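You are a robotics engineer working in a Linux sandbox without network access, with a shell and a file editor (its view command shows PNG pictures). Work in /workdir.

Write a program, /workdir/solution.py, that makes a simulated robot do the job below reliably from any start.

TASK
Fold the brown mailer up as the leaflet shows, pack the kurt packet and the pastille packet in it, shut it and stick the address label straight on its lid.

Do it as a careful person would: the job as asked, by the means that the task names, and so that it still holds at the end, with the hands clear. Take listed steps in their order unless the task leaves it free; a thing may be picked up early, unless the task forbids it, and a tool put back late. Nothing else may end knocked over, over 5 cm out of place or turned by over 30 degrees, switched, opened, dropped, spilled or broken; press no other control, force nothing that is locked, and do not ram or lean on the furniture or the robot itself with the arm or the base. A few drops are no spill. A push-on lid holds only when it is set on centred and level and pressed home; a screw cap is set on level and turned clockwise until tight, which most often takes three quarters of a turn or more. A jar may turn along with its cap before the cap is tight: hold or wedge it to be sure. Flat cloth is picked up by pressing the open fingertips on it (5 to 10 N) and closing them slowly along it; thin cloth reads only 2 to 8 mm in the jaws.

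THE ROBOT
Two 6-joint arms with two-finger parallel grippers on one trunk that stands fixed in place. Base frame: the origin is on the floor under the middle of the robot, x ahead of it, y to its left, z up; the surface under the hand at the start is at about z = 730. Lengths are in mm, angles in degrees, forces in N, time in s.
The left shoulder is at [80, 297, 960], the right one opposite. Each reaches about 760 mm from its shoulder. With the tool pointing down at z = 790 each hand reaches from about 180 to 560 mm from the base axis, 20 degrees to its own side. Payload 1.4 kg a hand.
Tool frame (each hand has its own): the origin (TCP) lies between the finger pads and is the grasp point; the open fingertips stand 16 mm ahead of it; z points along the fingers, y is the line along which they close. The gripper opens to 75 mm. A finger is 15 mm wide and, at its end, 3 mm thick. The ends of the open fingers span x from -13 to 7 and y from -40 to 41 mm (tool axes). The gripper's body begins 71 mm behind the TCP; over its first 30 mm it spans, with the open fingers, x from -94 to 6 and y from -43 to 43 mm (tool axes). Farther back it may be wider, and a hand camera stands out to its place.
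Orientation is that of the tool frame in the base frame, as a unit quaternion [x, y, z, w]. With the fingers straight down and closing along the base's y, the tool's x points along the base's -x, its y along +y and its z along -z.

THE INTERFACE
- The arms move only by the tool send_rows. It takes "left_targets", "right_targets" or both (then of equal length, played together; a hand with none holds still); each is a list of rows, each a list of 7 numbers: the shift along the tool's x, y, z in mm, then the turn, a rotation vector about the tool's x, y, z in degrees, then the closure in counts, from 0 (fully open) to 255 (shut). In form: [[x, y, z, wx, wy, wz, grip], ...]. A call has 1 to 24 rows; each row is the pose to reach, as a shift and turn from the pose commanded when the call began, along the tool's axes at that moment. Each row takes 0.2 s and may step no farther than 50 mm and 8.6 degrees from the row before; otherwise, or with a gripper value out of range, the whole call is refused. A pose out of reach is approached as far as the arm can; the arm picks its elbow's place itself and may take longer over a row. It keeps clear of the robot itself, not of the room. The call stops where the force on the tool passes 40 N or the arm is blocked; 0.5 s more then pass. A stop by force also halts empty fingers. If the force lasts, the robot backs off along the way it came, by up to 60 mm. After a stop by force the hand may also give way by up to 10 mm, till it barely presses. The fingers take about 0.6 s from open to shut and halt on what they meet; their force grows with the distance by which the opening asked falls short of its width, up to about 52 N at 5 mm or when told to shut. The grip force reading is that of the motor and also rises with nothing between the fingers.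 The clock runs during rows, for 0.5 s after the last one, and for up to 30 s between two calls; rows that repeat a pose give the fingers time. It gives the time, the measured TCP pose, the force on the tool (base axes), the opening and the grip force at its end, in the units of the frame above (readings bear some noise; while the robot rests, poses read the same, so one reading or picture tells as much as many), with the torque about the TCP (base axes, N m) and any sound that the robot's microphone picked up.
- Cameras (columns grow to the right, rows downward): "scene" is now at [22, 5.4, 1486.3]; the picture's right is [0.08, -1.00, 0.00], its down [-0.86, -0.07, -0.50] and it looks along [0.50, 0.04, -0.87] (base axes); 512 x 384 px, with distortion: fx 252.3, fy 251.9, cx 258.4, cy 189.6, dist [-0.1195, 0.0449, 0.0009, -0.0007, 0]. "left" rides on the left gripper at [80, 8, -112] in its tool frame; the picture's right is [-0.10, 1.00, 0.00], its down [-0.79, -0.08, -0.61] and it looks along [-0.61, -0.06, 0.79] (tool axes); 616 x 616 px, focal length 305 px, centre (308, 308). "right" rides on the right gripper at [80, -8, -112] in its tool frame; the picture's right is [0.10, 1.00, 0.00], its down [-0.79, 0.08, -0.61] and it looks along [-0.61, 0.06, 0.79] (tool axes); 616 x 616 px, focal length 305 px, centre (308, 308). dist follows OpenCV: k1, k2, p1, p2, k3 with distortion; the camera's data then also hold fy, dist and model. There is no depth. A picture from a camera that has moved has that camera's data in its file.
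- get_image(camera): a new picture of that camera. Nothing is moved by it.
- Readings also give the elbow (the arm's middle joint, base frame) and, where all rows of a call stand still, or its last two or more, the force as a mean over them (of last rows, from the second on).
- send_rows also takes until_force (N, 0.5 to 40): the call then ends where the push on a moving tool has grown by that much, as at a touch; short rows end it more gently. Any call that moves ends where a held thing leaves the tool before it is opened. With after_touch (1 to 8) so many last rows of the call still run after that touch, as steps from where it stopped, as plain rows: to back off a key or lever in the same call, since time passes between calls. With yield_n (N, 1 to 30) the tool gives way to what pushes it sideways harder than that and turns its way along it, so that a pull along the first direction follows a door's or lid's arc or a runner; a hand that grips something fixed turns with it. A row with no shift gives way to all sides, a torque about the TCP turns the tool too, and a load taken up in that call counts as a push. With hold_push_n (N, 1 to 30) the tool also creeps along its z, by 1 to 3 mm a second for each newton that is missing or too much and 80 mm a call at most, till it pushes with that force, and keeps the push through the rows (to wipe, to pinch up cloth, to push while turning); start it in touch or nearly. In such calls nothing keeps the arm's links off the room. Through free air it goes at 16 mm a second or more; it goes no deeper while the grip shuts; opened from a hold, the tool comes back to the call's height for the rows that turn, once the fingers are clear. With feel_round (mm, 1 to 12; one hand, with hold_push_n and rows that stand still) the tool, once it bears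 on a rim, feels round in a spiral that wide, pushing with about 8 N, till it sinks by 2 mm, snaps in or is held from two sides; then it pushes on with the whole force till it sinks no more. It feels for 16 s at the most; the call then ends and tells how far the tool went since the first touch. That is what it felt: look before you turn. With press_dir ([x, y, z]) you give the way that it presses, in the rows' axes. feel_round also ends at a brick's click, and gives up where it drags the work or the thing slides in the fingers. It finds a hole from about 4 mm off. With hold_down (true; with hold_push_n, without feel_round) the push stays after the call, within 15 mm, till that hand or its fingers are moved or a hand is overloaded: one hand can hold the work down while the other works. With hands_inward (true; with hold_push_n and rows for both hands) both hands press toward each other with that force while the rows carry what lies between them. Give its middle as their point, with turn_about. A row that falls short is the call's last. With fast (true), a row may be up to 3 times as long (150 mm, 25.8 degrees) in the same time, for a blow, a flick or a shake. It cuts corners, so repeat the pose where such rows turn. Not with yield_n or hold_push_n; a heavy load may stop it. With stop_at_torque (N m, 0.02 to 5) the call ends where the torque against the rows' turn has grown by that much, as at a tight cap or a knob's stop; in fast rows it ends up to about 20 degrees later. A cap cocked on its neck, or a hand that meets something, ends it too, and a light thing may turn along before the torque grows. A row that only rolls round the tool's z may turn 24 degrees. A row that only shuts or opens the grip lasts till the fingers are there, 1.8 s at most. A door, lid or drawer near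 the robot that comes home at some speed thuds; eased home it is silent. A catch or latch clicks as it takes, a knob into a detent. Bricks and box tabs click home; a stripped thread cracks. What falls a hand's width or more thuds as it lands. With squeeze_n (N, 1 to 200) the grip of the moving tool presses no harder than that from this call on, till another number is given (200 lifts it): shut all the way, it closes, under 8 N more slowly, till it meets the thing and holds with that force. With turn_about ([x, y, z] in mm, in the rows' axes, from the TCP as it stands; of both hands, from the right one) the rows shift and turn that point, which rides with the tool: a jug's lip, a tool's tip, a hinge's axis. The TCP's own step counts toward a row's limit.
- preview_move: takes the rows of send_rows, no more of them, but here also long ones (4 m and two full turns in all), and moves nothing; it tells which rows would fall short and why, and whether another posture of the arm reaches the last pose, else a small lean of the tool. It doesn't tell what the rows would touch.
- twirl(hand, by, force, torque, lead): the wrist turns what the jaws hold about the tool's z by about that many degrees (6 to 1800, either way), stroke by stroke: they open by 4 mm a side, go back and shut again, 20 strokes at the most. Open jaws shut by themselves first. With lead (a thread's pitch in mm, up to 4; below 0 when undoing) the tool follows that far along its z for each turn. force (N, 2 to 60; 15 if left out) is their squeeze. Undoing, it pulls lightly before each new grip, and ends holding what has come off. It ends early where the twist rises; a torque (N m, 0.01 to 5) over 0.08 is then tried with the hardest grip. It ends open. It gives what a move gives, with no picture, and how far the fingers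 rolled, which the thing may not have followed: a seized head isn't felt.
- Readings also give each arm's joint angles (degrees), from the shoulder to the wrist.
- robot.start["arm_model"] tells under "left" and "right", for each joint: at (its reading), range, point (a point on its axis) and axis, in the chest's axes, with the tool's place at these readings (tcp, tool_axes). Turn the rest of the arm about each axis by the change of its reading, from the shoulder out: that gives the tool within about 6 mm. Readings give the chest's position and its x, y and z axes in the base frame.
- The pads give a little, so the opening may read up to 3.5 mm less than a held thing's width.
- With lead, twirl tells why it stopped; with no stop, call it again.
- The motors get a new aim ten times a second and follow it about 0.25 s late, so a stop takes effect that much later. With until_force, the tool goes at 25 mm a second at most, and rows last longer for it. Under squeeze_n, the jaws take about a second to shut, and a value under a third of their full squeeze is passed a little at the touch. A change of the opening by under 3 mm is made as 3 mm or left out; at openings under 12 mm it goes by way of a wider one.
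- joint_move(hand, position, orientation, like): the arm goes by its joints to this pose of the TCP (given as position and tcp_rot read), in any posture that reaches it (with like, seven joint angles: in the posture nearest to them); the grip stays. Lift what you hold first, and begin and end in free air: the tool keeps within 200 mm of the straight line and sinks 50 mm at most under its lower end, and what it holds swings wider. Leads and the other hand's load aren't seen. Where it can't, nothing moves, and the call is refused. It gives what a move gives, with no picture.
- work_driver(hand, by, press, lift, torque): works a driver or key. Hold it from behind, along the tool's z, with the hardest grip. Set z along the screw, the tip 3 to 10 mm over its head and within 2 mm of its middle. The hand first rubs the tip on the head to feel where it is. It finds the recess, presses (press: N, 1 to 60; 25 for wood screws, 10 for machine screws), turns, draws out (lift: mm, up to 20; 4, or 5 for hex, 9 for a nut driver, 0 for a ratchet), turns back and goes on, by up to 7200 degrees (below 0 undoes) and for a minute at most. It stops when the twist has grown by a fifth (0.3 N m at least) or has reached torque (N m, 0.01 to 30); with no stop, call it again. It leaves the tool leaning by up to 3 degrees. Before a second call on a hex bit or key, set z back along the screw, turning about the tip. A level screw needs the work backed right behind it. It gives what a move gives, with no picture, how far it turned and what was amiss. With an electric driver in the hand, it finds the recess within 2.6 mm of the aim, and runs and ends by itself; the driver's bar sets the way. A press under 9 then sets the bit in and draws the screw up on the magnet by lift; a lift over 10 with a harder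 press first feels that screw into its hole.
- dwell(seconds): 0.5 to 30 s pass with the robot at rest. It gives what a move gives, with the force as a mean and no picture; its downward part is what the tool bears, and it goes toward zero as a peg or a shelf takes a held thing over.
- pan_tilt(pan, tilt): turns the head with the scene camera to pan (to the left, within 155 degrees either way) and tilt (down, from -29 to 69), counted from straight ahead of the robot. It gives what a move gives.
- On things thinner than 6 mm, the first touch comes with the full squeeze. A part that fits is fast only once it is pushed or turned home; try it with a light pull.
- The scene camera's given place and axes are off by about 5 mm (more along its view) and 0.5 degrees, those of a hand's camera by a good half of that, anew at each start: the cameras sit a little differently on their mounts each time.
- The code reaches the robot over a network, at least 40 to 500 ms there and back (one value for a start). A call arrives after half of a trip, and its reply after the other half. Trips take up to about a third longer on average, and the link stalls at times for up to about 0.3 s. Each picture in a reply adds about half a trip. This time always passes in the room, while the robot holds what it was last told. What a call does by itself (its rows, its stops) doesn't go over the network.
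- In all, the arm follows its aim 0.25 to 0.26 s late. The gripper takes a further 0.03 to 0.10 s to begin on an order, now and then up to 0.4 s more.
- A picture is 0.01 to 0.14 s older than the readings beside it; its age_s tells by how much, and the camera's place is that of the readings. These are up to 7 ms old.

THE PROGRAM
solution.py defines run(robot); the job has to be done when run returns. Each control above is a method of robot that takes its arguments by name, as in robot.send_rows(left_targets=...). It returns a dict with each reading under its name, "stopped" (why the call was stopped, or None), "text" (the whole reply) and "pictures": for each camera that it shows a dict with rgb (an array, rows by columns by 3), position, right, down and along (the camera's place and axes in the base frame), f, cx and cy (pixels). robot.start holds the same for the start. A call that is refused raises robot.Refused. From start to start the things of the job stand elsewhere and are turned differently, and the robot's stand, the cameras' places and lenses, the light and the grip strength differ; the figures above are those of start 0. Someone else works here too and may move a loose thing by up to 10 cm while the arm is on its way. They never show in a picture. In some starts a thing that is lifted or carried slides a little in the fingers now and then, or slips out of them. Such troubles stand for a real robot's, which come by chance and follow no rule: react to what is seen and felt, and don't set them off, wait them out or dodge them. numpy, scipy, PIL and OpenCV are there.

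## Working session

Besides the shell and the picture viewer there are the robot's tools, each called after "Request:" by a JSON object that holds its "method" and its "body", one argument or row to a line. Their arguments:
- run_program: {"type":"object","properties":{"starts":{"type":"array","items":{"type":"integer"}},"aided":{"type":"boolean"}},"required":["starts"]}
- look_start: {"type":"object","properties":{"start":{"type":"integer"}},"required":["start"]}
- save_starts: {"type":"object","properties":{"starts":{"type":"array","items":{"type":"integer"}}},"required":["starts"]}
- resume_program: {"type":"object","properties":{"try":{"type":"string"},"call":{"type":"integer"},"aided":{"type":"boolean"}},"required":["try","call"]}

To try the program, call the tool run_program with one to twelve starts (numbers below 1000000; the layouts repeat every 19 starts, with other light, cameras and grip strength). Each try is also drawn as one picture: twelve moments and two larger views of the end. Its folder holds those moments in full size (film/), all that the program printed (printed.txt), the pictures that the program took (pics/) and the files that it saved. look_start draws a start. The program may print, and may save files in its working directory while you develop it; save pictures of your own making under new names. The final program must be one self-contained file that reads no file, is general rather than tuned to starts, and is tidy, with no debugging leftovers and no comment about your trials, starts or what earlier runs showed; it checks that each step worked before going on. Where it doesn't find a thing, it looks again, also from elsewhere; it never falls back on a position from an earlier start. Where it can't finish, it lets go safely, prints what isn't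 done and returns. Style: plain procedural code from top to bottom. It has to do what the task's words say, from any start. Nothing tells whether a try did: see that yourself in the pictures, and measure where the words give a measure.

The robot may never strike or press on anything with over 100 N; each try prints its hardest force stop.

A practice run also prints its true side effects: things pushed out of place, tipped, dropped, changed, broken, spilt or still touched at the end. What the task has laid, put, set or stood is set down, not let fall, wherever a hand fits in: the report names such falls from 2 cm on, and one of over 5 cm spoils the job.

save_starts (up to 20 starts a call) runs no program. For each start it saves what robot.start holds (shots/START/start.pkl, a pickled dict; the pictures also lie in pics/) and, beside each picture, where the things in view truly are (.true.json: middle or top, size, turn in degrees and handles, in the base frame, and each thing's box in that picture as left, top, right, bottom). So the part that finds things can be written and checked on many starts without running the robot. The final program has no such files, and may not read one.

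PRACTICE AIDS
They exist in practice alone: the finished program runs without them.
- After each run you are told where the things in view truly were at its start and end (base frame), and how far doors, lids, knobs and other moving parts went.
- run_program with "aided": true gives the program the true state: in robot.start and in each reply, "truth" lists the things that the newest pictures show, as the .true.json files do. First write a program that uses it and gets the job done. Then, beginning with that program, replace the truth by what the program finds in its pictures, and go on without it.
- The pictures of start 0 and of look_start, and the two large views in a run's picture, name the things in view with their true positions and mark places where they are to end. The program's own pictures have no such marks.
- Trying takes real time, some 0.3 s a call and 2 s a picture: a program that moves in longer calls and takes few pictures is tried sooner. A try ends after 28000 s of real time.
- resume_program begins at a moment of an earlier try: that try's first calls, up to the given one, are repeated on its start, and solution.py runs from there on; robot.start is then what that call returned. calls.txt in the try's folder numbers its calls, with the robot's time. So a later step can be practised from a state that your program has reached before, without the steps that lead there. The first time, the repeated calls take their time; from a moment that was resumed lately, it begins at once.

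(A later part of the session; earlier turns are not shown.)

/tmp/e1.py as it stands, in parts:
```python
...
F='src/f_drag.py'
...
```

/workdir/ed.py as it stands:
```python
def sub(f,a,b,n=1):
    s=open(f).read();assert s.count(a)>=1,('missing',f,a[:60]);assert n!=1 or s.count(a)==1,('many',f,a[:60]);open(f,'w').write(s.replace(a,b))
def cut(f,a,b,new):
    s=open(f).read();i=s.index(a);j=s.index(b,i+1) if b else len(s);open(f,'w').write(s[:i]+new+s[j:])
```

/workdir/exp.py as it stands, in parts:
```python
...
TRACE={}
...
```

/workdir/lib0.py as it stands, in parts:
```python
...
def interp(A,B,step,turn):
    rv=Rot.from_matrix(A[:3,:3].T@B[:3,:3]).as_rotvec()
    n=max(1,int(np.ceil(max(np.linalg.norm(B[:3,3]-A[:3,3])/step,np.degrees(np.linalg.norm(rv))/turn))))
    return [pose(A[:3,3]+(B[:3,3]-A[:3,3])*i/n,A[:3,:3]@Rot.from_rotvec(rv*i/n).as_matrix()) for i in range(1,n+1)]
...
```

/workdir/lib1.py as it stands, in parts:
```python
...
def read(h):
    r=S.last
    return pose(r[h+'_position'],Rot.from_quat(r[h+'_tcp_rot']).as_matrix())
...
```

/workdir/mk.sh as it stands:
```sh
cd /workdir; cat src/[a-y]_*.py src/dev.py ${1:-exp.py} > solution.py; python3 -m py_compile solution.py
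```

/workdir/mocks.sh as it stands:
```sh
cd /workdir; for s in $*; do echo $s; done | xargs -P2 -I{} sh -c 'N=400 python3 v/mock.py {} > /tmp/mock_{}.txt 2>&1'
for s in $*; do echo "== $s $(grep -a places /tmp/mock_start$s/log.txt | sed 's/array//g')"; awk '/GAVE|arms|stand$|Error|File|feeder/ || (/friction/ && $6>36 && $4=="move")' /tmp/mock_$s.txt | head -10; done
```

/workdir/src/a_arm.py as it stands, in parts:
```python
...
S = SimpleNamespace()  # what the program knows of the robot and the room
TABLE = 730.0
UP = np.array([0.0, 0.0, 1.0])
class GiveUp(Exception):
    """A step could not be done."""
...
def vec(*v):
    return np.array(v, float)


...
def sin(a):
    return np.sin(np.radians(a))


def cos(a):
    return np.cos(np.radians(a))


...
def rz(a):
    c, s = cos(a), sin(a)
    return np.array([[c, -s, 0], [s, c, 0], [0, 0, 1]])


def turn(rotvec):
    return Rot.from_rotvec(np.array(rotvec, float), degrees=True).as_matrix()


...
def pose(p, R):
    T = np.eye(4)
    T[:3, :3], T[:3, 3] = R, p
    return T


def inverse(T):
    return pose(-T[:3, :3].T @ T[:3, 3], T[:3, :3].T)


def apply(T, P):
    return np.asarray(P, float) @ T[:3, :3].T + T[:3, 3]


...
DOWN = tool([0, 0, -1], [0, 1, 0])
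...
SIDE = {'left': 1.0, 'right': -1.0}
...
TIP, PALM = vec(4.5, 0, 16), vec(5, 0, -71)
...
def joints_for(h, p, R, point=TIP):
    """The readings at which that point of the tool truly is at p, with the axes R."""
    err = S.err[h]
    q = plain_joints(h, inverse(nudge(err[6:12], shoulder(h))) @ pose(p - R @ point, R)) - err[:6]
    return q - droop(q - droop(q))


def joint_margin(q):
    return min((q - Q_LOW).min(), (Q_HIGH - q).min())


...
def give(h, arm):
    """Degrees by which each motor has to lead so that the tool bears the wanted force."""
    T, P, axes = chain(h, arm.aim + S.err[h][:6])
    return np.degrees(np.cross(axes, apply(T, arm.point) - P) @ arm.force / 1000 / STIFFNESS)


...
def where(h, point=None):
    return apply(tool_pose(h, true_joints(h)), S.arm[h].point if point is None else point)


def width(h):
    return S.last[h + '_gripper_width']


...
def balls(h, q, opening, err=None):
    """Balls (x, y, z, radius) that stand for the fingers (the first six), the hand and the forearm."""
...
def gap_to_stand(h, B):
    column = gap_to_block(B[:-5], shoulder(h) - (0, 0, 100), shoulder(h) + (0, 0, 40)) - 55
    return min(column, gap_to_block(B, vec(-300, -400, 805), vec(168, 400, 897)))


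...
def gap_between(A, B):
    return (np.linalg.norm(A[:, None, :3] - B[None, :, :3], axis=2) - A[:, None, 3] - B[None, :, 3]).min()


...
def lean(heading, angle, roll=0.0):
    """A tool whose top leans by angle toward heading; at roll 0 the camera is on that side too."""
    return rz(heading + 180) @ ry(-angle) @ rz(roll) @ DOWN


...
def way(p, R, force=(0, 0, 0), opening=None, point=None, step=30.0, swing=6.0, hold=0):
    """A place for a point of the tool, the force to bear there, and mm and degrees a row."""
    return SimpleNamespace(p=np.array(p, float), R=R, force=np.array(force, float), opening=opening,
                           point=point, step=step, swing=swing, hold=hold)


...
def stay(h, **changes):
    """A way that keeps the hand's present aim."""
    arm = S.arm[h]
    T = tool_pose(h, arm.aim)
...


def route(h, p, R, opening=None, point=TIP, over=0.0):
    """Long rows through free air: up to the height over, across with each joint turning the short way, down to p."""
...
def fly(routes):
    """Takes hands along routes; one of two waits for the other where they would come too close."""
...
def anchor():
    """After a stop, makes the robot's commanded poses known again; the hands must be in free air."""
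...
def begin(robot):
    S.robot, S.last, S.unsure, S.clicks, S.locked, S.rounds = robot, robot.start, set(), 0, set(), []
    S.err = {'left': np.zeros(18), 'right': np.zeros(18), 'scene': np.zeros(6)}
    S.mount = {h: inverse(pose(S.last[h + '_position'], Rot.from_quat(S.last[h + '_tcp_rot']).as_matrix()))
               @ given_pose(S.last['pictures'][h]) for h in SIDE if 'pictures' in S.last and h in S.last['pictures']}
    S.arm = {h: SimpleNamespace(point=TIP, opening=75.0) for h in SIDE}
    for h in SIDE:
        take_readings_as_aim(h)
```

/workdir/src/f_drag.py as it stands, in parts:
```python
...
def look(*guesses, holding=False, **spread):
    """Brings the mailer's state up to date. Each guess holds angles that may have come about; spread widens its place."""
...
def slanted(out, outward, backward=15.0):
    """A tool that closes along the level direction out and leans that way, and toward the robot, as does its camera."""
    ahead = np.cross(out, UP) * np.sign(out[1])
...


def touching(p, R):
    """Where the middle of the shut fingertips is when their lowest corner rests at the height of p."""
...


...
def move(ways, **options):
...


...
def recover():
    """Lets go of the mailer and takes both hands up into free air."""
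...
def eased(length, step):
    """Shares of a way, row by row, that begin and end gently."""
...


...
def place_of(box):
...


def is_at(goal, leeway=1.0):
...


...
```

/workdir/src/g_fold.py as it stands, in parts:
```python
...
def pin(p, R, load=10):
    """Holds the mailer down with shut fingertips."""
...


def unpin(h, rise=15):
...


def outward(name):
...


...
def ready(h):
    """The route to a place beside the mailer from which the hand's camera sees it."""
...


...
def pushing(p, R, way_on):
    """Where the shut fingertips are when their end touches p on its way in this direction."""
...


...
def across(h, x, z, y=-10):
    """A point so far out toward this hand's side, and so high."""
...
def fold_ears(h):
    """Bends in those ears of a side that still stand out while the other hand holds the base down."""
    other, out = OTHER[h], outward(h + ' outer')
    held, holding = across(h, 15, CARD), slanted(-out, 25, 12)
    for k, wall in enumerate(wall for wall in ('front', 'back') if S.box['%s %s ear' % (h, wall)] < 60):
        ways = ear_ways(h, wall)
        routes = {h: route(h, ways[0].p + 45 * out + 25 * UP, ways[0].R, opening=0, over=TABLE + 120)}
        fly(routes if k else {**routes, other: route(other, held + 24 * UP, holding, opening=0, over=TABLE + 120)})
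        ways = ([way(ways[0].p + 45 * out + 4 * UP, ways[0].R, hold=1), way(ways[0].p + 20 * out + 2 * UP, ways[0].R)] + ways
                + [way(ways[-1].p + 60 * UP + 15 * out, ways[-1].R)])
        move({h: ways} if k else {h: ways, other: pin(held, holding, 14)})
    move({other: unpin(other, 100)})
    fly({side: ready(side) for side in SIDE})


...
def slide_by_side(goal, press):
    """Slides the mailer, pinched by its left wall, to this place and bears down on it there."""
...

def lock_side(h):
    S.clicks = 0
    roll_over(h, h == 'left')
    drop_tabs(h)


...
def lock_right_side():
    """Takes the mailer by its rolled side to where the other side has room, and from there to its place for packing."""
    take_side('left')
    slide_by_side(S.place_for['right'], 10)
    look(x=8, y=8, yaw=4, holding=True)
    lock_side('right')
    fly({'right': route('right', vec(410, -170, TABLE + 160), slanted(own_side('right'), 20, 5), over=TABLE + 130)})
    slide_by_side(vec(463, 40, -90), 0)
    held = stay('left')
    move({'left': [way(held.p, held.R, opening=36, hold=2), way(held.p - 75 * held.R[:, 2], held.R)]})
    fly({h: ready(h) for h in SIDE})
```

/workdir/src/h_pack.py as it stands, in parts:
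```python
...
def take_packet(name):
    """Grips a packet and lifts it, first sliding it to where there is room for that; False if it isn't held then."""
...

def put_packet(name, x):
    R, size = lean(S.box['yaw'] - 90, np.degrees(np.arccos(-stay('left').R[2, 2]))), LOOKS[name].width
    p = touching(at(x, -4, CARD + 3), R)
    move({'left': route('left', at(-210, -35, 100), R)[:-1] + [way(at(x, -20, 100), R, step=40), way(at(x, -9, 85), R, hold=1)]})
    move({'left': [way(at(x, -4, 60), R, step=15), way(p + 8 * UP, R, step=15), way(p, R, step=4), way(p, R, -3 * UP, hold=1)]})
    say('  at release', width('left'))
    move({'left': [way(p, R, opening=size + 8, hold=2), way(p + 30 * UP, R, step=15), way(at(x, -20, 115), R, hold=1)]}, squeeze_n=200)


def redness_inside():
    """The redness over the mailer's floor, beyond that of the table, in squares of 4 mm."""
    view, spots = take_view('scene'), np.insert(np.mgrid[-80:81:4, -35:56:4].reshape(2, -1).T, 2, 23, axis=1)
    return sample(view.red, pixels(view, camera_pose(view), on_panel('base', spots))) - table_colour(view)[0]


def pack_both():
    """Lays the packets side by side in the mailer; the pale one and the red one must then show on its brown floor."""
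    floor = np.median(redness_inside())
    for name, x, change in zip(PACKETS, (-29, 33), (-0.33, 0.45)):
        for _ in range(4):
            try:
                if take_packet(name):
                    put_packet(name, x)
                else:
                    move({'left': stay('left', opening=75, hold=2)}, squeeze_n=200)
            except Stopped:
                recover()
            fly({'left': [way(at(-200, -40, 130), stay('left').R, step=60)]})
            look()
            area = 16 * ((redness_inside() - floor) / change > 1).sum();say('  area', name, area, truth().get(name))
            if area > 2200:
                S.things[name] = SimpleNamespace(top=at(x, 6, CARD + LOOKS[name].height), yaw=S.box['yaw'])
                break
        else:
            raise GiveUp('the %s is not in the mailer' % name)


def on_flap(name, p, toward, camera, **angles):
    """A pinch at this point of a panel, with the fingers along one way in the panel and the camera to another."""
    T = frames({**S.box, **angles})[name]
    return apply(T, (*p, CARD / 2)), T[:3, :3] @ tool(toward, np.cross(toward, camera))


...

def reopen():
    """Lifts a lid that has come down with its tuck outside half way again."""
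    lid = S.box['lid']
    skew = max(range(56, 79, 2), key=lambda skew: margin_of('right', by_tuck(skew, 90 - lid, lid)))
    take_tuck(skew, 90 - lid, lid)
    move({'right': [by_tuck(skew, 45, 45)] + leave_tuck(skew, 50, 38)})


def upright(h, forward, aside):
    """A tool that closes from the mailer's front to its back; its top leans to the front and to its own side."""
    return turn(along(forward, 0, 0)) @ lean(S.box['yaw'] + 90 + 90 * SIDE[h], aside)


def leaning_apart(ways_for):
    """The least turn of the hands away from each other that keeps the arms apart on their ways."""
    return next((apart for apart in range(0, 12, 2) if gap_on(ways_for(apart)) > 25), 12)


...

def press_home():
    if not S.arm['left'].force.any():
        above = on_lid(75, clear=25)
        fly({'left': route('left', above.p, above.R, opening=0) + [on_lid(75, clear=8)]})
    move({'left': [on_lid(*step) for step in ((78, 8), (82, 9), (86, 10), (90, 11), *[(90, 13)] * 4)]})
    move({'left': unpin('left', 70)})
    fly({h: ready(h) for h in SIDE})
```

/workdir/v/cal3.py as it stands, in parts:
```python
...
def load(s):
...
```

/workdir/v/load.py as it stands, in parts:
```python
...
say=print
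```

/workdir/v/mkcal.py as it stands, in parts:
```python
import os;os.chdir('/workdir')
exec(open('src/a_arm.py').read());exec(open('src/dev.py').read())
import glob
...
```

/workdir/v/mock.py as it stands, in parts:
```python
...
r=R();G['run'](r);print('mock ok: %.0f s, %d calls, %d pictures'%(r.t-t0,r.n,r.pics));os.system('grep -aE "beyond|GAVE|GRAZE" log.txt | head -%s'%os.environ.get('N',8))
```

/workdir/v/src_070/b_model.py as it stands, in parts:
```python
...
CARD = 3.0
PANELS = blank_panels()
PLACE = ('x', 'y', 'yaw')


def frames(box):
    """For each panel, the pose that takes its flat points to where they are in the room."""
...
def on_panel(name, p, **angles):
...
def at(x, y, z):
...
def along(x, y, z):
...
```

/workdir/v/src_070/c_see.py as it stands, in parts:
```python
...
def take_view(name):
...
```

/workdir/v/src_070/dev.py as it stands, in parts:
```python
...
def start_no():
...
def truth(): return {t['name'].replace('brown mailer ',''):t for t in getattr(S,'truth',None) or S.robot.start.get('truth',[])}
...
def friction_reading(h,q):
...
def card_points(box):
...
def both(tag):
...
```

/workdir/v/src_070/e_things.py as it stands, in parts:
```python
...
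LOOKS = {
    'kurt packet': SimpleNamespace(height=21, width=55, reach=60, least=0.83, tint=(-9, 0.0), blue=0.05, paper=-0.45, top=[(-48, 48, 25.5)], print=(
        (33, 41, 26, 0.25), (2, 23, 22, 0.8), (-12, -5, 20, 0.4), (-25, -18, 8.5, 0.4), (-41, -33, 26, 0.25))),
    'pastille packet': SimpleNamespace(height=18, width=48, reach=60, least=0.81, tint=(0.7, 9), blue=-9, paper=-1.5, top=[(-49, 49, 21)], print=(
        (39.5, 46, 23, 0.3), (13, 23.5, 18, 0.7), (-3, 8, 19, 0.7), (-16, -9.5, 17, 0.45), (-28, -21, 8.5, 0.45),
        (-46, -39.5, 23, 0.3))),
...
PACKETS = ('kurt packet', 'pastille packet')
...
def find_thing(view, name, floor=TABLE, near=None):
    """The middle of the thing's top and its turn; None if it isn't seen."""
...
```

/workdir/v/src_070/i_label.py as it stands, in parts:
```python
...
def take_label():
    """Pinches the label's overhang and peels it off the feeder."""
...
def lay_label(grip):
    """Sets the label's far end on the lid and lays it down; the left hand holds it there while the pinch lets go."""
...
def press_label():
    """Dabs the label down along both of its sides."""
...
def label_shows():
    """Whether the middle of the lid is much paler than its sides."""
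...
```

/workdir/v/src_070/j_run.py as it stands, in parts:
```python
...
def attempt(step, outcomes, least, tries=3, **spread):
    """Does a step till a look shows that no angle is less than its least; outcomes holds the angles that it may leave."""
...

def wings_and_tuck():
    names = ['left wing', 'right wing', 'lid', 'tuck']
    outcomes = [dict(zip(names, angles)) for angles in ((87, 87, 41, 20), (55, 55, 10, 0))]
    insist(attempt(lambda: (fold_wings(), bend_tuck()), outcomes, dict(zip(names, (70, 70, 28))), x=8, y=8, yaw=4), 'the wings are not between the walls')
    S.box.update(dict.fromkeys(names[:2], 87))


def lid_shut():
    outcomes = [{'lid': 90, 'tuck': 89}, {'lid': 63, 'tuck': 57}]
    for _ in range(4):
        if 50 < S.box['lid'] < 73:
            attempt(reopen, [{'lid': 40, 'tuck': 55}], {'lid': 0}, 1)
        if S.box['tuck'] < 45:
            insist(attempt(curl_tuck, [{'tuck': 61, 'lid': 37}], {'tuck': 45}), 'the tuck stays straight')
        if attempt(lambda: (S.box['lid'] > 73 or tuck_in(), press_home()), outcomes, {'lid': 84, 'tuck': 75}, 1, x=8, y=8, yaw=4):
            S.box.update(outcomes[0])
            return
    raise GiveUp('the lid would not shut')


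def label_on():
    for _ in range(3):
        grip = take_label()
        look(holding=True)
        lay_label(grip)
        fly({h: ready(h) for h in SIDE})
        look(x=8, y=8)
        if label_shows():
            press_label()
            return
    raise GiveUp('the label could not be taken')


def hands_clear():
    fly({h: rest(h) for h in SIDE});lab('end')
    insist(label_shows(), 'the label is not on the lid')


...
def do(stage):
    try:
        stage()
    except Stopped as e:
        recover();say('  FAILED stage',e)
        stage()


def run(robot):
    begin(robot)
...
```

```bash
cd /workdir; cat > /tmp/e2.py <<'EOF'
import sys; sys.path.insert(0,'/workdir')
from ed import *
H='src/h_pack.py'
cut(H,'def reopen():','def upright(','')
cut(H,'def leaning_apart(','def press_home(','''def behind_lid(push=0.0, clear=0.0):
    """The left hand's shut fingertips against the back wall, under the lid's hinge."""
    R = upright('left', 0, 48) @ rz(-40)
    return way(pushing(at(-2 * clear, 68 + 0.7 * clear, 48 + clear), R, along(0, -1, 0)), R, push * along(0, -1, -0.4), point=TIP)


def backed(approach, ways, leaving):
    """The right hand goes these ways at the tuck while the left hand keeps the mailer from sliding back."""
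    first, clear = approach[0], behind_lid(clear=45)
    fly({'right': route('right', first.p, first.R, opening=0, point=first.point, over=first.p[2]),
         'left': route('left', clear.p + along(-30, 0, 0), clear.R, opening=0)})
    move({'left': [behind_lid(clear=gap) for gap in (35, 20, 10, 4, 0)], 'right': approach});S.trace=TRACE.get('backed',0);S.both=1
    move({'right': ways, 'left': [behind_lid(max(0, 0.85 * w.force @ along(0, 1, 0))) for w in ways]});S.trace=0
    move({'right': leaving, 'left': [behind_lid(clear=gap) for gap in (8, 25, 45)]});both('left')


def curl_tuck():
    """The sloping back of the fingers bends the tuck far under."""
    def on_edge(tuck, push=0.0, clear=0.0):
        slope = np.interp(S.box['lid'] + tuck, (105, 130, 165), (42, 35, 10))
        R, normal = turn(along(42 - slope, 0, 0)) @ turn(along(0, 12, 0)) @ rz(S.box['yaw'] + 90) @ DOWN, along(0, cos(slope), -sin(slope))
        back = np.interp(tuck, (20, 50, 124), (20, 25, 19))
        return way(on_panel('tuck', (3, 308, 0), tuck=tuck) - clear * normal, R, push * normal, point=(-9 - 0.81 * back, 0, 16 - back))

    start = min(S.box['tuck'], 25)
    steps = [(25, 1), (32, 3.5), (40, 5.2), (48, 6.5), (56, 6.8), (65, 5.8), (75, 4.8), (85, 4.2), (95, 3.9), (105, 3.8), (115, 3.9),
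             (124, 4), (124, 4), (124, 4), (110, 2.3), (92, 1), (74, 0), (60, 0)]
    backed([on_edge(start, clear=clear) for clear in (36, 30, 18, 9, 3, 0)], [on_edge(*step) for step in steps],
           [on_edge(55, clear=12), on_edge(45, clear=35)])


def tuck_in():
    """A fingertip bends the tuck under and draws the lid down by it, till the tuck is behind the front wall."""
    lid_rests, tuck_rests = S.box['lid'], min(S.box['tuck'], 62)

    def on_tuck(lid, tuck, share=1.0, clear=0.0):
        T, R = frames({**S.box, 'lid': lid, 'tuck': tuck})['tuck'], upright('right', np.clip(lid + tuck - 100, 25, 48), 18)
        push = share * np.clip(0.09 * (tuck - tuck_rests), 0, 5.2)
        lid_moment = share * (4 * (lid - lid_rests) + np.clip(5 * (lid - lid_rests), -20, 20))
        draw = (lid_moment - push * (37 + 125 * cos(tuck))) / (125 * sin(tuck))
        return way(pushing(apply(T, (2, 289, -clear)), R, T[:3, 2]), R, push * T[:3, 2] + draw * T[:3, 1], swing=8.3, point=TIP)

    high = min(lid_rests + 6, 52)
    bends = np.linspace(tuck_rests + 4, 121, 8)
    ways = [on_tuck(np.interp(a, (88, 104), (lid_rests, high)), a) for a in bends]
    ways += [on_tuck(a, np.interp(a, (64, 74), (121, 113))) for a in np.r_[np.linspace(high, 74, 8), 74, 74]]
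    ways += [on_tuck(74, 108, 0.75), on_tuck(74, 103, 0.45)]
    last = on_tuck(72, 98, 0)
    backed([on_tuck(lid_rests, tuck_rests, clear=clear) for clear in (32, 22, 12, 4, 0)], ways,
           [last, way(last.p + along(0, -15, 6), last.R), way(last.p + along(30, -50, 50), last.R)])


''')
cut(H,'def press_home(',None,'''def press_home():
    """The left hand's shut fingertips press on the middle of the lid."""
    def on_lid(lid, down=0.0, clear=0.0):
        T, R = frames({**S.box, 'lid': lid})['lid'], upright('left', 0, 38)
        return way(pushing(apply(T, (-8, 189, -clear)), R, T[:3, 2]), R, -down * UP, point=TIP)

    start = min(S.box['lid'], 75)
    above = on_lid(start, clear=30)
    fly({'left': route('left', above.p, above.R, opening=0, over=above.p[2]) + [on_lid(start, clear=10)], 'right': ready('right')})
    move({'left': [on_lid(start, 1), on_lid(start + 2, 4)] + [on_lid(*step) for step in ((78, 7), (82, 9), (86, 10), (90, 11), *[(90, 13)] * 4)]})
    move({'left': unpin('left', 70)})
    fly({'left': ready('left')})
''')
cut(H,'def put_packet(','def redness_inside','''def put_packet(name, x):
    """Sets the held packet down on the mailer's floor; False if it was lost on the way."""
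    R, size = lean(S.box['yaw'] - 90, np.degrees(np.arccos(-stay('left').R[2, 2]))), LOOKS[name].width
    p = touching(at(x, -4, CARD + 3), R)
    move({'left': route('left', at(-210, -35, 100), R)[:-1] + [way(at(x, -20, 100), R, step=40), way(at(x, -9, 85), R, hold=1)]})
    move({'left': [way(at(x, -4, 60), R, step=15), way(p + 8 * UP, R, step=15), way(p, R, step=4), way(p, R, -3 * UP, hold=1)]})
    held = abs(width('left') - size) < 7;say('  at release', width('left'))
    move({'left': [way(p, R, opening=size + 8, hold=2), way(p + 30 * UP, R, step=15), way(at(x, -20, 115), R, hold=1)]}, squeeze_n=200)
    return held


''')
cut(H,'def pack_both(','def on_flap(','''def lies_outside(name):
    packet = find_thing(take_view('scene'), name)
    return packet is not None and np.linalg.norm((packet.top - at(0, 0, 0))[:2]) > 110


def pack_both():
    """Lays the packets side by side in the mailer; the pale one and the red one must then show on its brown floor."""
    square_up(PACKING_PLACE)
    floor = np.median(redness_inside())
    for name, x, change in zip(PACKETS, (-29, 33), (-0.33, 0.45)):
        for _ in range(5):
            set_down = False
            try:
                if take_packet(name):
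                    set_down = put_packet(name, x)
                else:
                    move({'left': stay('left', opening=75, hold=2)}, squeeze_n=200)
            except Stopped:
                recover()
            fly({'left': [way(at(-200, -40, 130), stay('left').R, step=60)]})
            look()
            area = 16 * ((redness_inside() - floor) / change > 1).sum();say('  area', name, area, set_down, truth().get(name))
            if area > 2200 and (set_down or area > 3400 and not lies_outside(name)):
                S.things[name] = SimpleNamespace(top=at(x, 6, CARD + LOOKS[name].height), yaw=S.box['yaw'])
                break
        else:
            raise GiveUp('the %s is not in the mailer' % name)


''')
G='src/g_fold.py'
sub(G,"slide_by_side(vec(463, 40, -90), 0)","slide_by_side(PACKING_PLACE, 0)")
sub(G,'''def lock_side(h):''','''def slide_between(goal):
    """Clamps the mailer's side walls between the shut fingertips and slides it to this place."""
    def clamp(h, push=0.0, clear=0.0):
        out = outward(h + ' outer')
        R = slanted(out, 35, 22)
        return way(pushing(across(h, 100 + clear, 30 + clear / 2, -25), R, -out), R, -push * out, point=TIP)

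    start = place_of(S.box)
    fly({h: route(h, clamp(h, clear=40).p, clamp(h).R, opening=0, over=TABLE + 130) for h in SIDE})
    ways = {h: [clamp(h, clear=clear) for clear in (25, 12, 4, 0)] + [clamp(h, push) for push in (2.5, 5)] for h in SIDE}
    for t in eased(max(np.linalg.norm((goal - start)[:2]) / 15, abs(goal[2] - start[2]) / 4), 1):
        S.box.update(zip(PLACE, start + t * (goal - start)))
        for h in SIDE:
            ways[h].append(clamp(h, 5))
    move({h: ways[h] + [clamp(h, push) for push in (5, 2, 0)] + [clamp(h, clear=clear) for clear in (12, 40)] for h in SIDE})
    fly({h: ready(h) for h in SIDE})


def square_up(goal):
    """Slides the walled mailer back to this place if it has strayed."""
    for _ in range(3):
        if is_at(goal, 1.2):
            return
        before = dict(zip(PLACE, place_of(S.box)));say('  square up',before,goal)
        try:
            slide_between(goal)
        except Stopped:
            recover()
        look(dict(zip(PLACE, goal)), before, x=10, y=10, yaw=5)
    if not is_at(goal, 2.5):
        raise GiveUp('the mailer would not slide into place')


def lock_side(h):''')
sub('src/b_model.py',"PLACE = ('x', 'y', 'yaw')\n","PLACE = ('x', 'y', 'yaw')\nPACKING_PLACE, SHUTTING_PLACE = vec(463, 40, -90), vec(443, 40, -90)\n")
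J='src/j_run.py'
sub(J,'''def wings_and_tuck():
''','''def wings_and_tuck():
    square_up(PACKING_PLACE)
''')
cut(J,'def lid_shut():','def hands_clear','''def lid_shut():
    inside, outside = {'lid': 71, 'tuck': 102}, {'lid': 52, 'tuck': 58}
    for _ in range(5):
        square_up(SHUTTING_PLACE)
        if S.box['tuck'] < 40 and S.box['lid'] < 55:
            attempt(curl_tuck, [{'tuck': 61, 'lid': 39}], {'tuck': 40}, 1, x=8, y=8, yaw=4)
        elif S.box['tuck'] < 80:
            attempt(tuck_in, [inside, outside], {'tuck': 80}, 1, x=8, y=8, yaw=4)
        if S.box['tuck'] >= 80 and attempt(press_home, [{'lid': 90, 'tuck': 89}, {'lid': 66, 'tuck': 55}], {'lid': 84, 'tuck': 75}, 1, x=8, y=8, yaw=4):
            S.box.update(lid=90, tuck=89)
            return
    raise GiveUp('the lid would not shut')


def label_on():
    for _ in range(3):
        if label_shows():
            press_label()
            return
        square_up(PACKING_PLACE)
        grip = take_label()
        look(holding=True)
        lay_label(grip)
        fly({h: ready(h) for h in SIDE})
        look(x=8, y=8)
    raise GiveUp('the label could not be taken')


''')
sub(J,'''        recover();say('  FAILED stage',e)
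        stage()
''','''        recover();say('  FAILED stage',e)
        look(x=10, y=10, yaw=5)
        stage()
    anchor()
''')
EOF
python3 /tmp/e2.py; sed -i 's/^SPLIT=.*$//' exp.py; sh mk.sh; cat v/load.py; cat > v/orient2.py <<'EOF'
exec(open('/workdir/v/load.py').read())
vars(S).update(pickle.load(open('/workdir/ck/234_543.1.pkl','rb')))
def shape(w):
    T=pose(w.p-w.R@(TIP if w.point is None else np.array(w.point,float)),w.R)
    P={'palm':[(x,v,z) for x in(-94,-44,6) for v in(-43,0,43) for z in(-71,-101)],'tip':[(x,s*3,16) for x in(-9,7) for s in(1,-1)],'mid':[(x,s*7,-5) for x in(-26,7) for s in(1,-1)],'upper':[(x,s*13,-35) for x in(-50,7) for s in(1,-1)],'cam':[(80+a,b,-112+c) for a in(-22,22) for b in(-22,22) for c in(-22,22)]}
    return {k:apply(T,v) for k,v in P.items()}
for lid in(35,45,74):
    S.box.update(zip(PLACE,(443,40,-90)),lid=lid,tuck=60);F=frames(S.box)
    w=behind_lid();print('lid',lid,'tip',apply(inverse(F['base']),w.p).round())
    for k,P in shape(w).items():
        L=apply(inverse(F['lid']),P);B=apply(inverse(F['base']),P)
        d=np.where(B[:,2]>64,np.maximum(-L[:,2],np.maximum(abs(L[:,0])-87,-99)),np.maximum(B[:,1]-65.5,abs(B[:,0])-100));j=d.argmin();print('  ',k,d[j].round(),B[j].round(),'lowest',B[:,2].min().round())
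EOF
python3 v/orient2.py
```

```text
import os,glob,sys;os.chdir('/workdir')
for _f in sorted(glob.glob('src/[a-y]_*.py'))+['src/dev.py']: exec(compile(open(_f).read(),_f,'exec'))
say=print
lid 35 tip [-3. 72. 45.]
   palm 9.0 [-50.  38. 123.] lowest 82.0
   tip 2.0 [-3. 68. 45.] lowest 42.0
   mid -1.0 [-17.  65.  61.] lowest 54.0
   upper 5.0 [-36.  60.  84.] lowest 71.0
   cam 13.0 [-100.   21.   96.] lowest 50.0
lid 45 tip [-3. 72. 45.]
   palm 19.0 [-50.  38. 123.] lowest 82.0
   tip 2.0 [-3. 68. 45.] lowest 42.0
   mid -1.0 [-17.  65.  61.] lowest 54.0
   upper 8.0 [-36.  60.  84.] lowest 71.0
   cam 13.0 [-100.   21.   96.] lowest 50.0
lid 74 tip [-3. 72. 45.]
   palm 26.0 [-87. 104.  82.] lowest 82.0
   tip 2.0 [-3. 68. 45.] lowest 42.0
   mid -1.0 [-17.  65.  61.] lowest 54.0
   upper 10.0 [-48.  80.  71.] lowest 71.0
   cam 15.0 [-100.   21.   96.] lowest 50.0
```

```bash
cd /workdir; cat > v/orient3.py <<'EOF'
exec(open('/workdir/v/load.py').read())
vars(S).update(pickle.load(open('/workdir/ck/234_543.1.pkl','rb')))
def evalpose(h,w,tree,skip=6):
    pt=TIP if w.point is None else np.array(w.point,float)
    q=joints_for(h,w.p,w.R,pt);arm=SimpleNamespace(aim=q,point=pt,force=w.force);qs=q+1.08*give(h,arm)
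    B=balls(h,q,0);d=(tree.query(B[skip:,:3])[0]-B[skip:,3]).min()
    return SimpleNamespace(m=min(joint_margin(q),joint_margin(qs)),card=d,fr=friction_reading(h,q),stand=min(gap_to_stand(h,B),gap_to_stand(h,balls(h,qs,0))),B=B,Bs=balls(h,qs,0),q=q)
got={}
def backed(approach,ways,leaving): got['w']=approach+ways+leaving
for place in((425,40,-90),(443,40,-90),(461,40,-90),(443,58,-84),(443,22,-96),(461,22,-96)):
  for f,st in((curl_tuck,dict(lid=41,tuck=20)),(tuck_in,dict(lid=40,tuck=58)),(tuck_in,dict(lid=68,tuck=50))):
    S.box.update(zip(PLACE,place),**st);tree=cKDTree(card_points(S.box)[0]);f()
    Rr=[evalpose('right',w,tree) for w in got['w']];L=[evalpose('left',behind_lid(max(0,.85*w.force@along(0,1,0))),tree) for w in got['w']]
    print(place,f.__name__,st['lid'],'R m%.0f fr%.0f stand%.0f'%(min(r.m for r in Rr),max(r.fr for r in Rr),min(r.stand for r in Rr)),'L m%.0f card%.0f fr%.0f'%(min(r.m for r in L),L[0].card,L[0].fr),'gap %.0f %.0f'%(min(gap_between(a.B,b.B) for a,b in zip(L,Rr)),min(gap_between(a.Bs,b.Bs) for a,b in zip(L,Rr))),L[0].q.round())
S.box.update(zip(PLACE,(443,40,-90)),lid=40,tuck=58);tuck_in()
for w in got['w']: print(apply(inverse(frames(S.box)['base']),w.p).round(),(rz(90)@w.force).round(1))
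EOF
python3 v/orient3.py; sh mocks.sh 0 10; grep -a GRAZE /tmp/mock_0.txt | awk '/done lockR/{f=1} f' | grep -v friction | cut -c1-150
```

```text
(425, 40, -90) curl_tuck 41 R m25 fr19 stand50 L m44 card24 fr19 gap 82 65 [ 19.  56.  74.  31.  46. -23.]
(425, 40, -90) tuck_in 40 R m39 fr15 stand13 L m43 card23 fr19 gap 72 72 [ 19.  56.  74.  31.  46. -23.]
(425, 40, -90) tuck_in 68 R m39 fr13 stand13 L m43 card25 fr19 gap 103 73 [ 19.  56.  74.  31.  46. -23.]
(443, 40, -90) curl_tuck 41 R m23 fr20 stand68 L m43 card24 fr22 gap 80 65 [ 18.  60.  66.  36.  46. -24.]
(443, 40, -90) tuck_in 40 R m40 fr15 stand27 L m43 card23 fr22 gap 70 70 [ 18.  60.  66.  36.  46. -24.]
(443, 40, -90) tuck_in 68 R m40 fr13 stand27 L m43 card25 fr22 gap 103 73 [ 18.  60.  66.  36.  46. -24.]
(461, 40, -90) curl_tuck 41 R m21 fr22 stand86 L m34 card24 fr26 gap 79 64 [ 17.  65.  56.  41.  46. -25.]
(461, 40, -90) tuck_in 40 R m42 fr15 stand43 L m34 card23 fr26 gap 68 68 [ 17.  65.  56.  41.  46. -25.]
(461, 40, -90) tuck_in 68 R m42 fr14 stand43 L m34 card25 fr26 gap 101 73 [ 17.  65.  56.  41.  46. -25.]
(443, 58, -84) curl_tuck 41 R m21 fr22 stand72 L m44 card24 fr19 gap 86 64 [ 15.  55.  76.  27.  47. -20.]
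(443, 58, -84) tuck_in 40 R m38 fr15 stand30 L m44 card23 fr19 gap 78 74 [ 15.  55.  76.  27.  47. -20.]
(443, 58, -84) tuck_in 68 R m38 fr13 stand30 L m44 card25 fr19 gap 103 72 [ 15.  55.  76.  27.  47. -20.]
(443, 22, -96) curl_tuck 41 R m26 fr19 stand66 L m30 card24 fr29 gap 75 66 [ 21.  67.  52.  46.  45. -28.]
(443, 22, -96) tuck_in 40 R m43 fr15 stand27 L m30 card23 fr29 gap 61 61 [ 21.  67.  52.  46.  45. -28.]
(443, 22, -96) tuck_in 68 R m43 fr13 stand27 L m30 card25 fr29 gap 90 74 [ 21.  67.  52.  46.  45. -28.]
(461, 22, -96) curl_tuck 41 R m23 fr20 stand84 L m15 card24 fr46 gap 74 66 [ 20.  74.  37.  54.  45. -29.]
(461, 22, -96) tuck_in 40 R m44 fr15 stand43 L m15 card23 fr46 gap 58 57 [ 20.  74.  37.  54.  45. -29.]
(461, 22, -96) tuck_in 68 R m44 fr14 stand43 L m15 card25 fr46 gap 78 74 [ 20.  74.  37.  54.  45. -29.]
[  7. -54. 192.] [0. 0. 0.]
[  7. -53. 182.] [0. 0. 0.]
[  7. -52. 172.] [0. 0. 0.]
[  7. -51. 164.] [0. 0. 0.]
[  7. -50. 160.] [0. 0. 0.]
[  7. -50. 157.] [-0.   0.4 -0.3]
[  7. -49. 151.] [-0.   1.1 -0.8]
[  7. -48. 146.] [-0.   1.7 -1.2]
[  7. -45. 141.] [-0.   2.3 -1.6]
[  7. -46. 131.] [ 0.   2.8 -1.9]
[  7. -45. 122.] [-0.   3.5 -2.3]
[  7. -40. 119.] [-0.   4.2 -2.7]
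[  7. -36. 116.] [-0.   4.6 -2.9]
[  7. -36. 116.] [-0.   4.6 -2.9]
[  7. -39. 109.] [-0.   4.8 -2.8]
[  7. -42. 102.] [-0.   5.  -2.6]
[  7. -45.  94.] [ 0.   5.1 -2.4]
[  7. -47.  86.] [-0.   5.3 -2.2]
[  7. -49.  78.] [-0.   5.4 -1.9]
[  7. -52.  70.] [-0.   5.4 -1.6]
[  7. -54.  62.] [ 0.   5.1 -1.3]
[  7. -54.  62.] [ 0.   5.1 -1.3]
[  7. -54.  62.] [ 0.   5.1 -1.3]
[  7. -57.  62.] [-0.   3.4 -1. ]
[  7. -61.  63.] [-0.   1.8 -0.6]
[  7. -64.  68.] [0. 0. 0.]
[  7. -79.  74.] [0. 0. 0.]
[  37. -114.  118.] [0. 0. 0.]
== 0 places [410. -15.  -4.] {'right': ([430.,  65., -90.]), 'left': ([430., -35., -90.])}
  GRAZE feeder t53 cal gap 13 at [  88. -256.   85.]
  GRAZE feeder t56 cal gap 17 at [  89. -253.   87.]
  GRAZE friction t436 move left 37 [  6.  65.  43.  64.  42. -41.] backed
  GRAZE friction t438 move left 37 [  6.  65.  43.  64.  42. -41.] look
  GRAZE friction t450 move left 37 [  6.  65.  43.  64.  42. -41.] backed
  GRAZE friction t451 move left 37 [  6.  65.  43.  64.  42. -41.] look
== 10 places [410.  85.  -4.] {'right': ([430., 185., -90.]), 'left': ([430. ,  52.5, -90. ])}
  GRAZE feeder t67 cal gap 21 at [ 113. -224.   87.]
  GRAZE feeder t69 cal gap 18 at [ 104. -237.   91.]
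  GRAZE feeder t71 cal gap 22 at [  92. -251.   97.]
  GRAZE friction t188 move right 45 [37. 75. 38. 35. 77. 45.] fold_ears
  GRAZE feeder t424 bend_tuck gap 21 at [204. -28.  79.]
  GRAZE feeder t431 slide_between gap 19 at [224. -64.  89.]
  GRAZE feeder t434 slide_between gap 20 at [219. -44.  87.]
  GRAZE friction t453 move left 37 [  6.  65.  43.  64.  42. -41.] backed
  GRAZE friction t454 move left 37 [  6.  65.  43.  64.  42. -41.] look
  GRAZE friction t466 move left 37 [  6.  65.  43.  64.  42. -41.] backed
GRAZE ---- done lockR 342.3
GRAZE ---- done pack 384.7
GRAZE ---- done wings 414.9
  GRAZE move t430 right backed [443.  40. -90.] -11 row 16 ball 10 tuck
GRAZE ---- done shut 463.6
GRAZE ---- done label 480.5
GRAZE ---- done clear 483.6
```

```bash
cd /workdir; cat > /tmp/e3.py <<'EOF'
import sys; sys.path.insert(0,'/workdir')
from ed import *
H='src/h_pack.py';J='src/j_run.py'
sub(H,"at(-2 * clear, 68 + 0.7 * clear, 48 + clear)","at(-2 * clear, 68 + min(0.7 * clear, 14), 48 + 0.8 * clear)")
sub(H,"    first, clear = approach[0], behind_lid(clear=45)\n","    first, aside = approach[0], behind_lid(clear=65)\n")
sub(H,"route('left', clear.p + along(-30, 0, 0), clear.R, opening=0)","route('left', aside.p, aside.R, opening=0)")
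sub(H,"for gap in (35, 20, 10, 4, 0)]","for gap in (50, 35, 20, 10, 4, 0)]")
sub(H,"for gap in (8, 25, 45)]","for gap in (8, 20, 35, 50, 65)]")
sub('src/b_model.py',"vec(443, 40, -90)","vec(443, 55, -88)")
sub(J,"        look(x=10, y=10, yaw=5)\n        stage()","        stage()")
cut(J,'def label_on():','def hands_clear','''def label_on():
    for _ in range(4):
        if 'label' in S.handled:
            fly({h: ready(h) for h in SIDE})
            look(x=8, y=8)
            if label_shows():
                press_label()
                return
        square_up(PACKING_PLACE);label_shows()
        grip = take_label()
        look(holding=True)
        S.handled.add('label')
        lay_label(grip)
    raise GiveUp('the label could not be taken')


''')
sub(H,"        for _ in range(5):\n            set_down = False\n","        for _ in range(5):\n            if name in S.handled:\n                break\n            set_down = False\n")
sub(H,'''yaw=S.box['yaw'])
                break
        else:
            raise GiveUp('the %s is not in the mailer' % name)''','''yaw=S.box['yaw'])
                S.handled.add(name)
        if name not in S.handled:
            raise GiveUp('the %s is not in the mailer' % name)''')
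sub('src/a_arm.py',"S.locked, S.rounds = robot, robot.start, set(), 0, set(), []","S.locked, S.handled, S.rounds = robot, robot.start, set(), 0, set(), set(), []")
G='src/g_fold.py'
sub(G,"        move({h: ways} if k else {h: ways, other: pin(held, holding, 14)})\n","        S.ears=getattr(S,'ears',0)+(h=='right' and wall=='front');S.trace=2*(S.ears==2 and wall=='front' and h=='right')\n        move({h: ways} if k else {h: ways, other: pin(held, holding, 14)});S.trace=0\n")
EOF
python3 /tmp/e3.py; sed -i "s/^TRACE=.*/TRACE={'backed':0}/" exp.py; python3 - <<'EOF'
import sys; sys.path.insert(0,'/workdir')
from ed import *
sub('/workdir/src/h_pack.py',"S.trace=TRACE.get('backed',0);S.both=1","S.trace=3*(start_no()%2);S.both=1")
sub('/workdir/src/h_pack.py',"for w in ways]});S.trace=0","for w in ways]});S.trace=0;both('done');S.both=0")
EOF
sh mk.sh; sh mocks.sh 1 5; tail -3 /tmp/mock_1.txt; grep -a GRAZE /tmp/mock_5.txt | awk '/done lockR/{f=1} f' | cut -c1-150
```

```text
== 1 places [410.   -2.5  -4. ] {'right': ([430., 110., -90.]), 'left': ([430. , -22.5, -90. ])}
  GRAZE feeder t75 cal gap 16 at [  49. -237.   89.]
  GRAZE feeder t78 cal gap 21 at [  41. -241.   96.]
== 5 places [410.  35.  -4.] {'right': ([430., 140., -90.]), 'left': ([430. ,   2.5, -90. ])}
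  GRAZE friction t377 move left 50 [-17.  64.  35.  67. 112.  59.] take_packet
GRAZE ---- done label 561.4
GRAZE ---- done clear 564.5
mock ok: 564 s, 226 calls, 86 pictures
GRAZE ---- done lockR 347.0
  GRAZE friction t369 fly left 29 [-21.  53.  51.  54.  90.  -0.] hover
  GRAZE friction t372 fly left 50 [-17.  64.  35.  67. 112.  59.] take_packet
  GRAZE friction t375 move left 32 [-17.  67.  48.  52. 112.  59.] take_packet
  GRAZE friction t377 move left 50 [-17.  64.  35.  67. 112.  59.] take_packet
  GRAZE friction t379 move left 29 [-16.  55.  52.  58. 110.  54.] put_packet
GRAZE ---- done pack 391.8
  GRAZE friction t392 fly left 24 [  1.  45.  60.  72.  53. -89.] fold_wings
  GRAZE friction t395 move right 25 [ 17.  47.  59.  59.  55. -69.] fold_wings
  GRAZE friction t397 move right 25 [ 17.  47.  59.  59.  55. -64.] fold_wings
GRAZE ---- done wings 421.9
  GRAZE friction t432 fly left 25 [ -0.  57.  58.  63.  42. -47.] backed
  GRAZE friction t434 move left 25 [  1.  57.  60.  59.  42. -45.] backed
  GRAZE friction t434 move right 24 [43. 43. 60. 68. 81. 42.] backed
  GRAZE move t440 right backed [443.  55. -88.] -4 row 2 ball 7 tuck
  GRAZE move t441 right backed [443.  55. -88.] -11 row 5 ball 10 tuck
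  GRAZE move t443 right backed [443.  55. -88.] -11 row 1 ball 10 tuck
  GRAZE move t444 right backed [443.  55. -88.] -4 row 2 ball 7 tuck
  GRAZE friction t446 move left 25 [ -0.  57.  58.  63.  42. -47.] backed
  GRAZE friction t449 move left 25 [ -0.  57.  58.  63.  42. -47.] look
  GRAZE friction t450 fly left 25 [ -0.  57.  58.  63.  42. -47.] backed
  GRAZE friction t453 move left 25 [  1.  57.  60.  59.  42. -45.] backed
  GRAZE friction t465 move left 25 [ -0.  57.  58.  63.  42. -47.] backed
  GRAZE friction t467 move left 25 [ -0.  57.  58.  63.  42. -47.] look
  GRAZE friction t468 fly left 27 [ -0.  56.  55.  66.  42. -47.] press_home
GRAZE ---- done shut 479.7
  GRAZE friction t489 fly right 45 [ 3. 54. 37. 83. 90.  0.] hover
  GRAZE friction t492 fly right 31 [ 5. 48. 48. 76. 95. -3.] take_label
  GRAZE friction t530 fly left 40 [30. 58. 41. 67. 97. 29.] press_label
  GRAZE friction t532 move left 28 [31. 57. 53. 57. 98. 30.] press_label
GRAZE ---- done label 546.4
GRAZE ---- done clear 549.5
```

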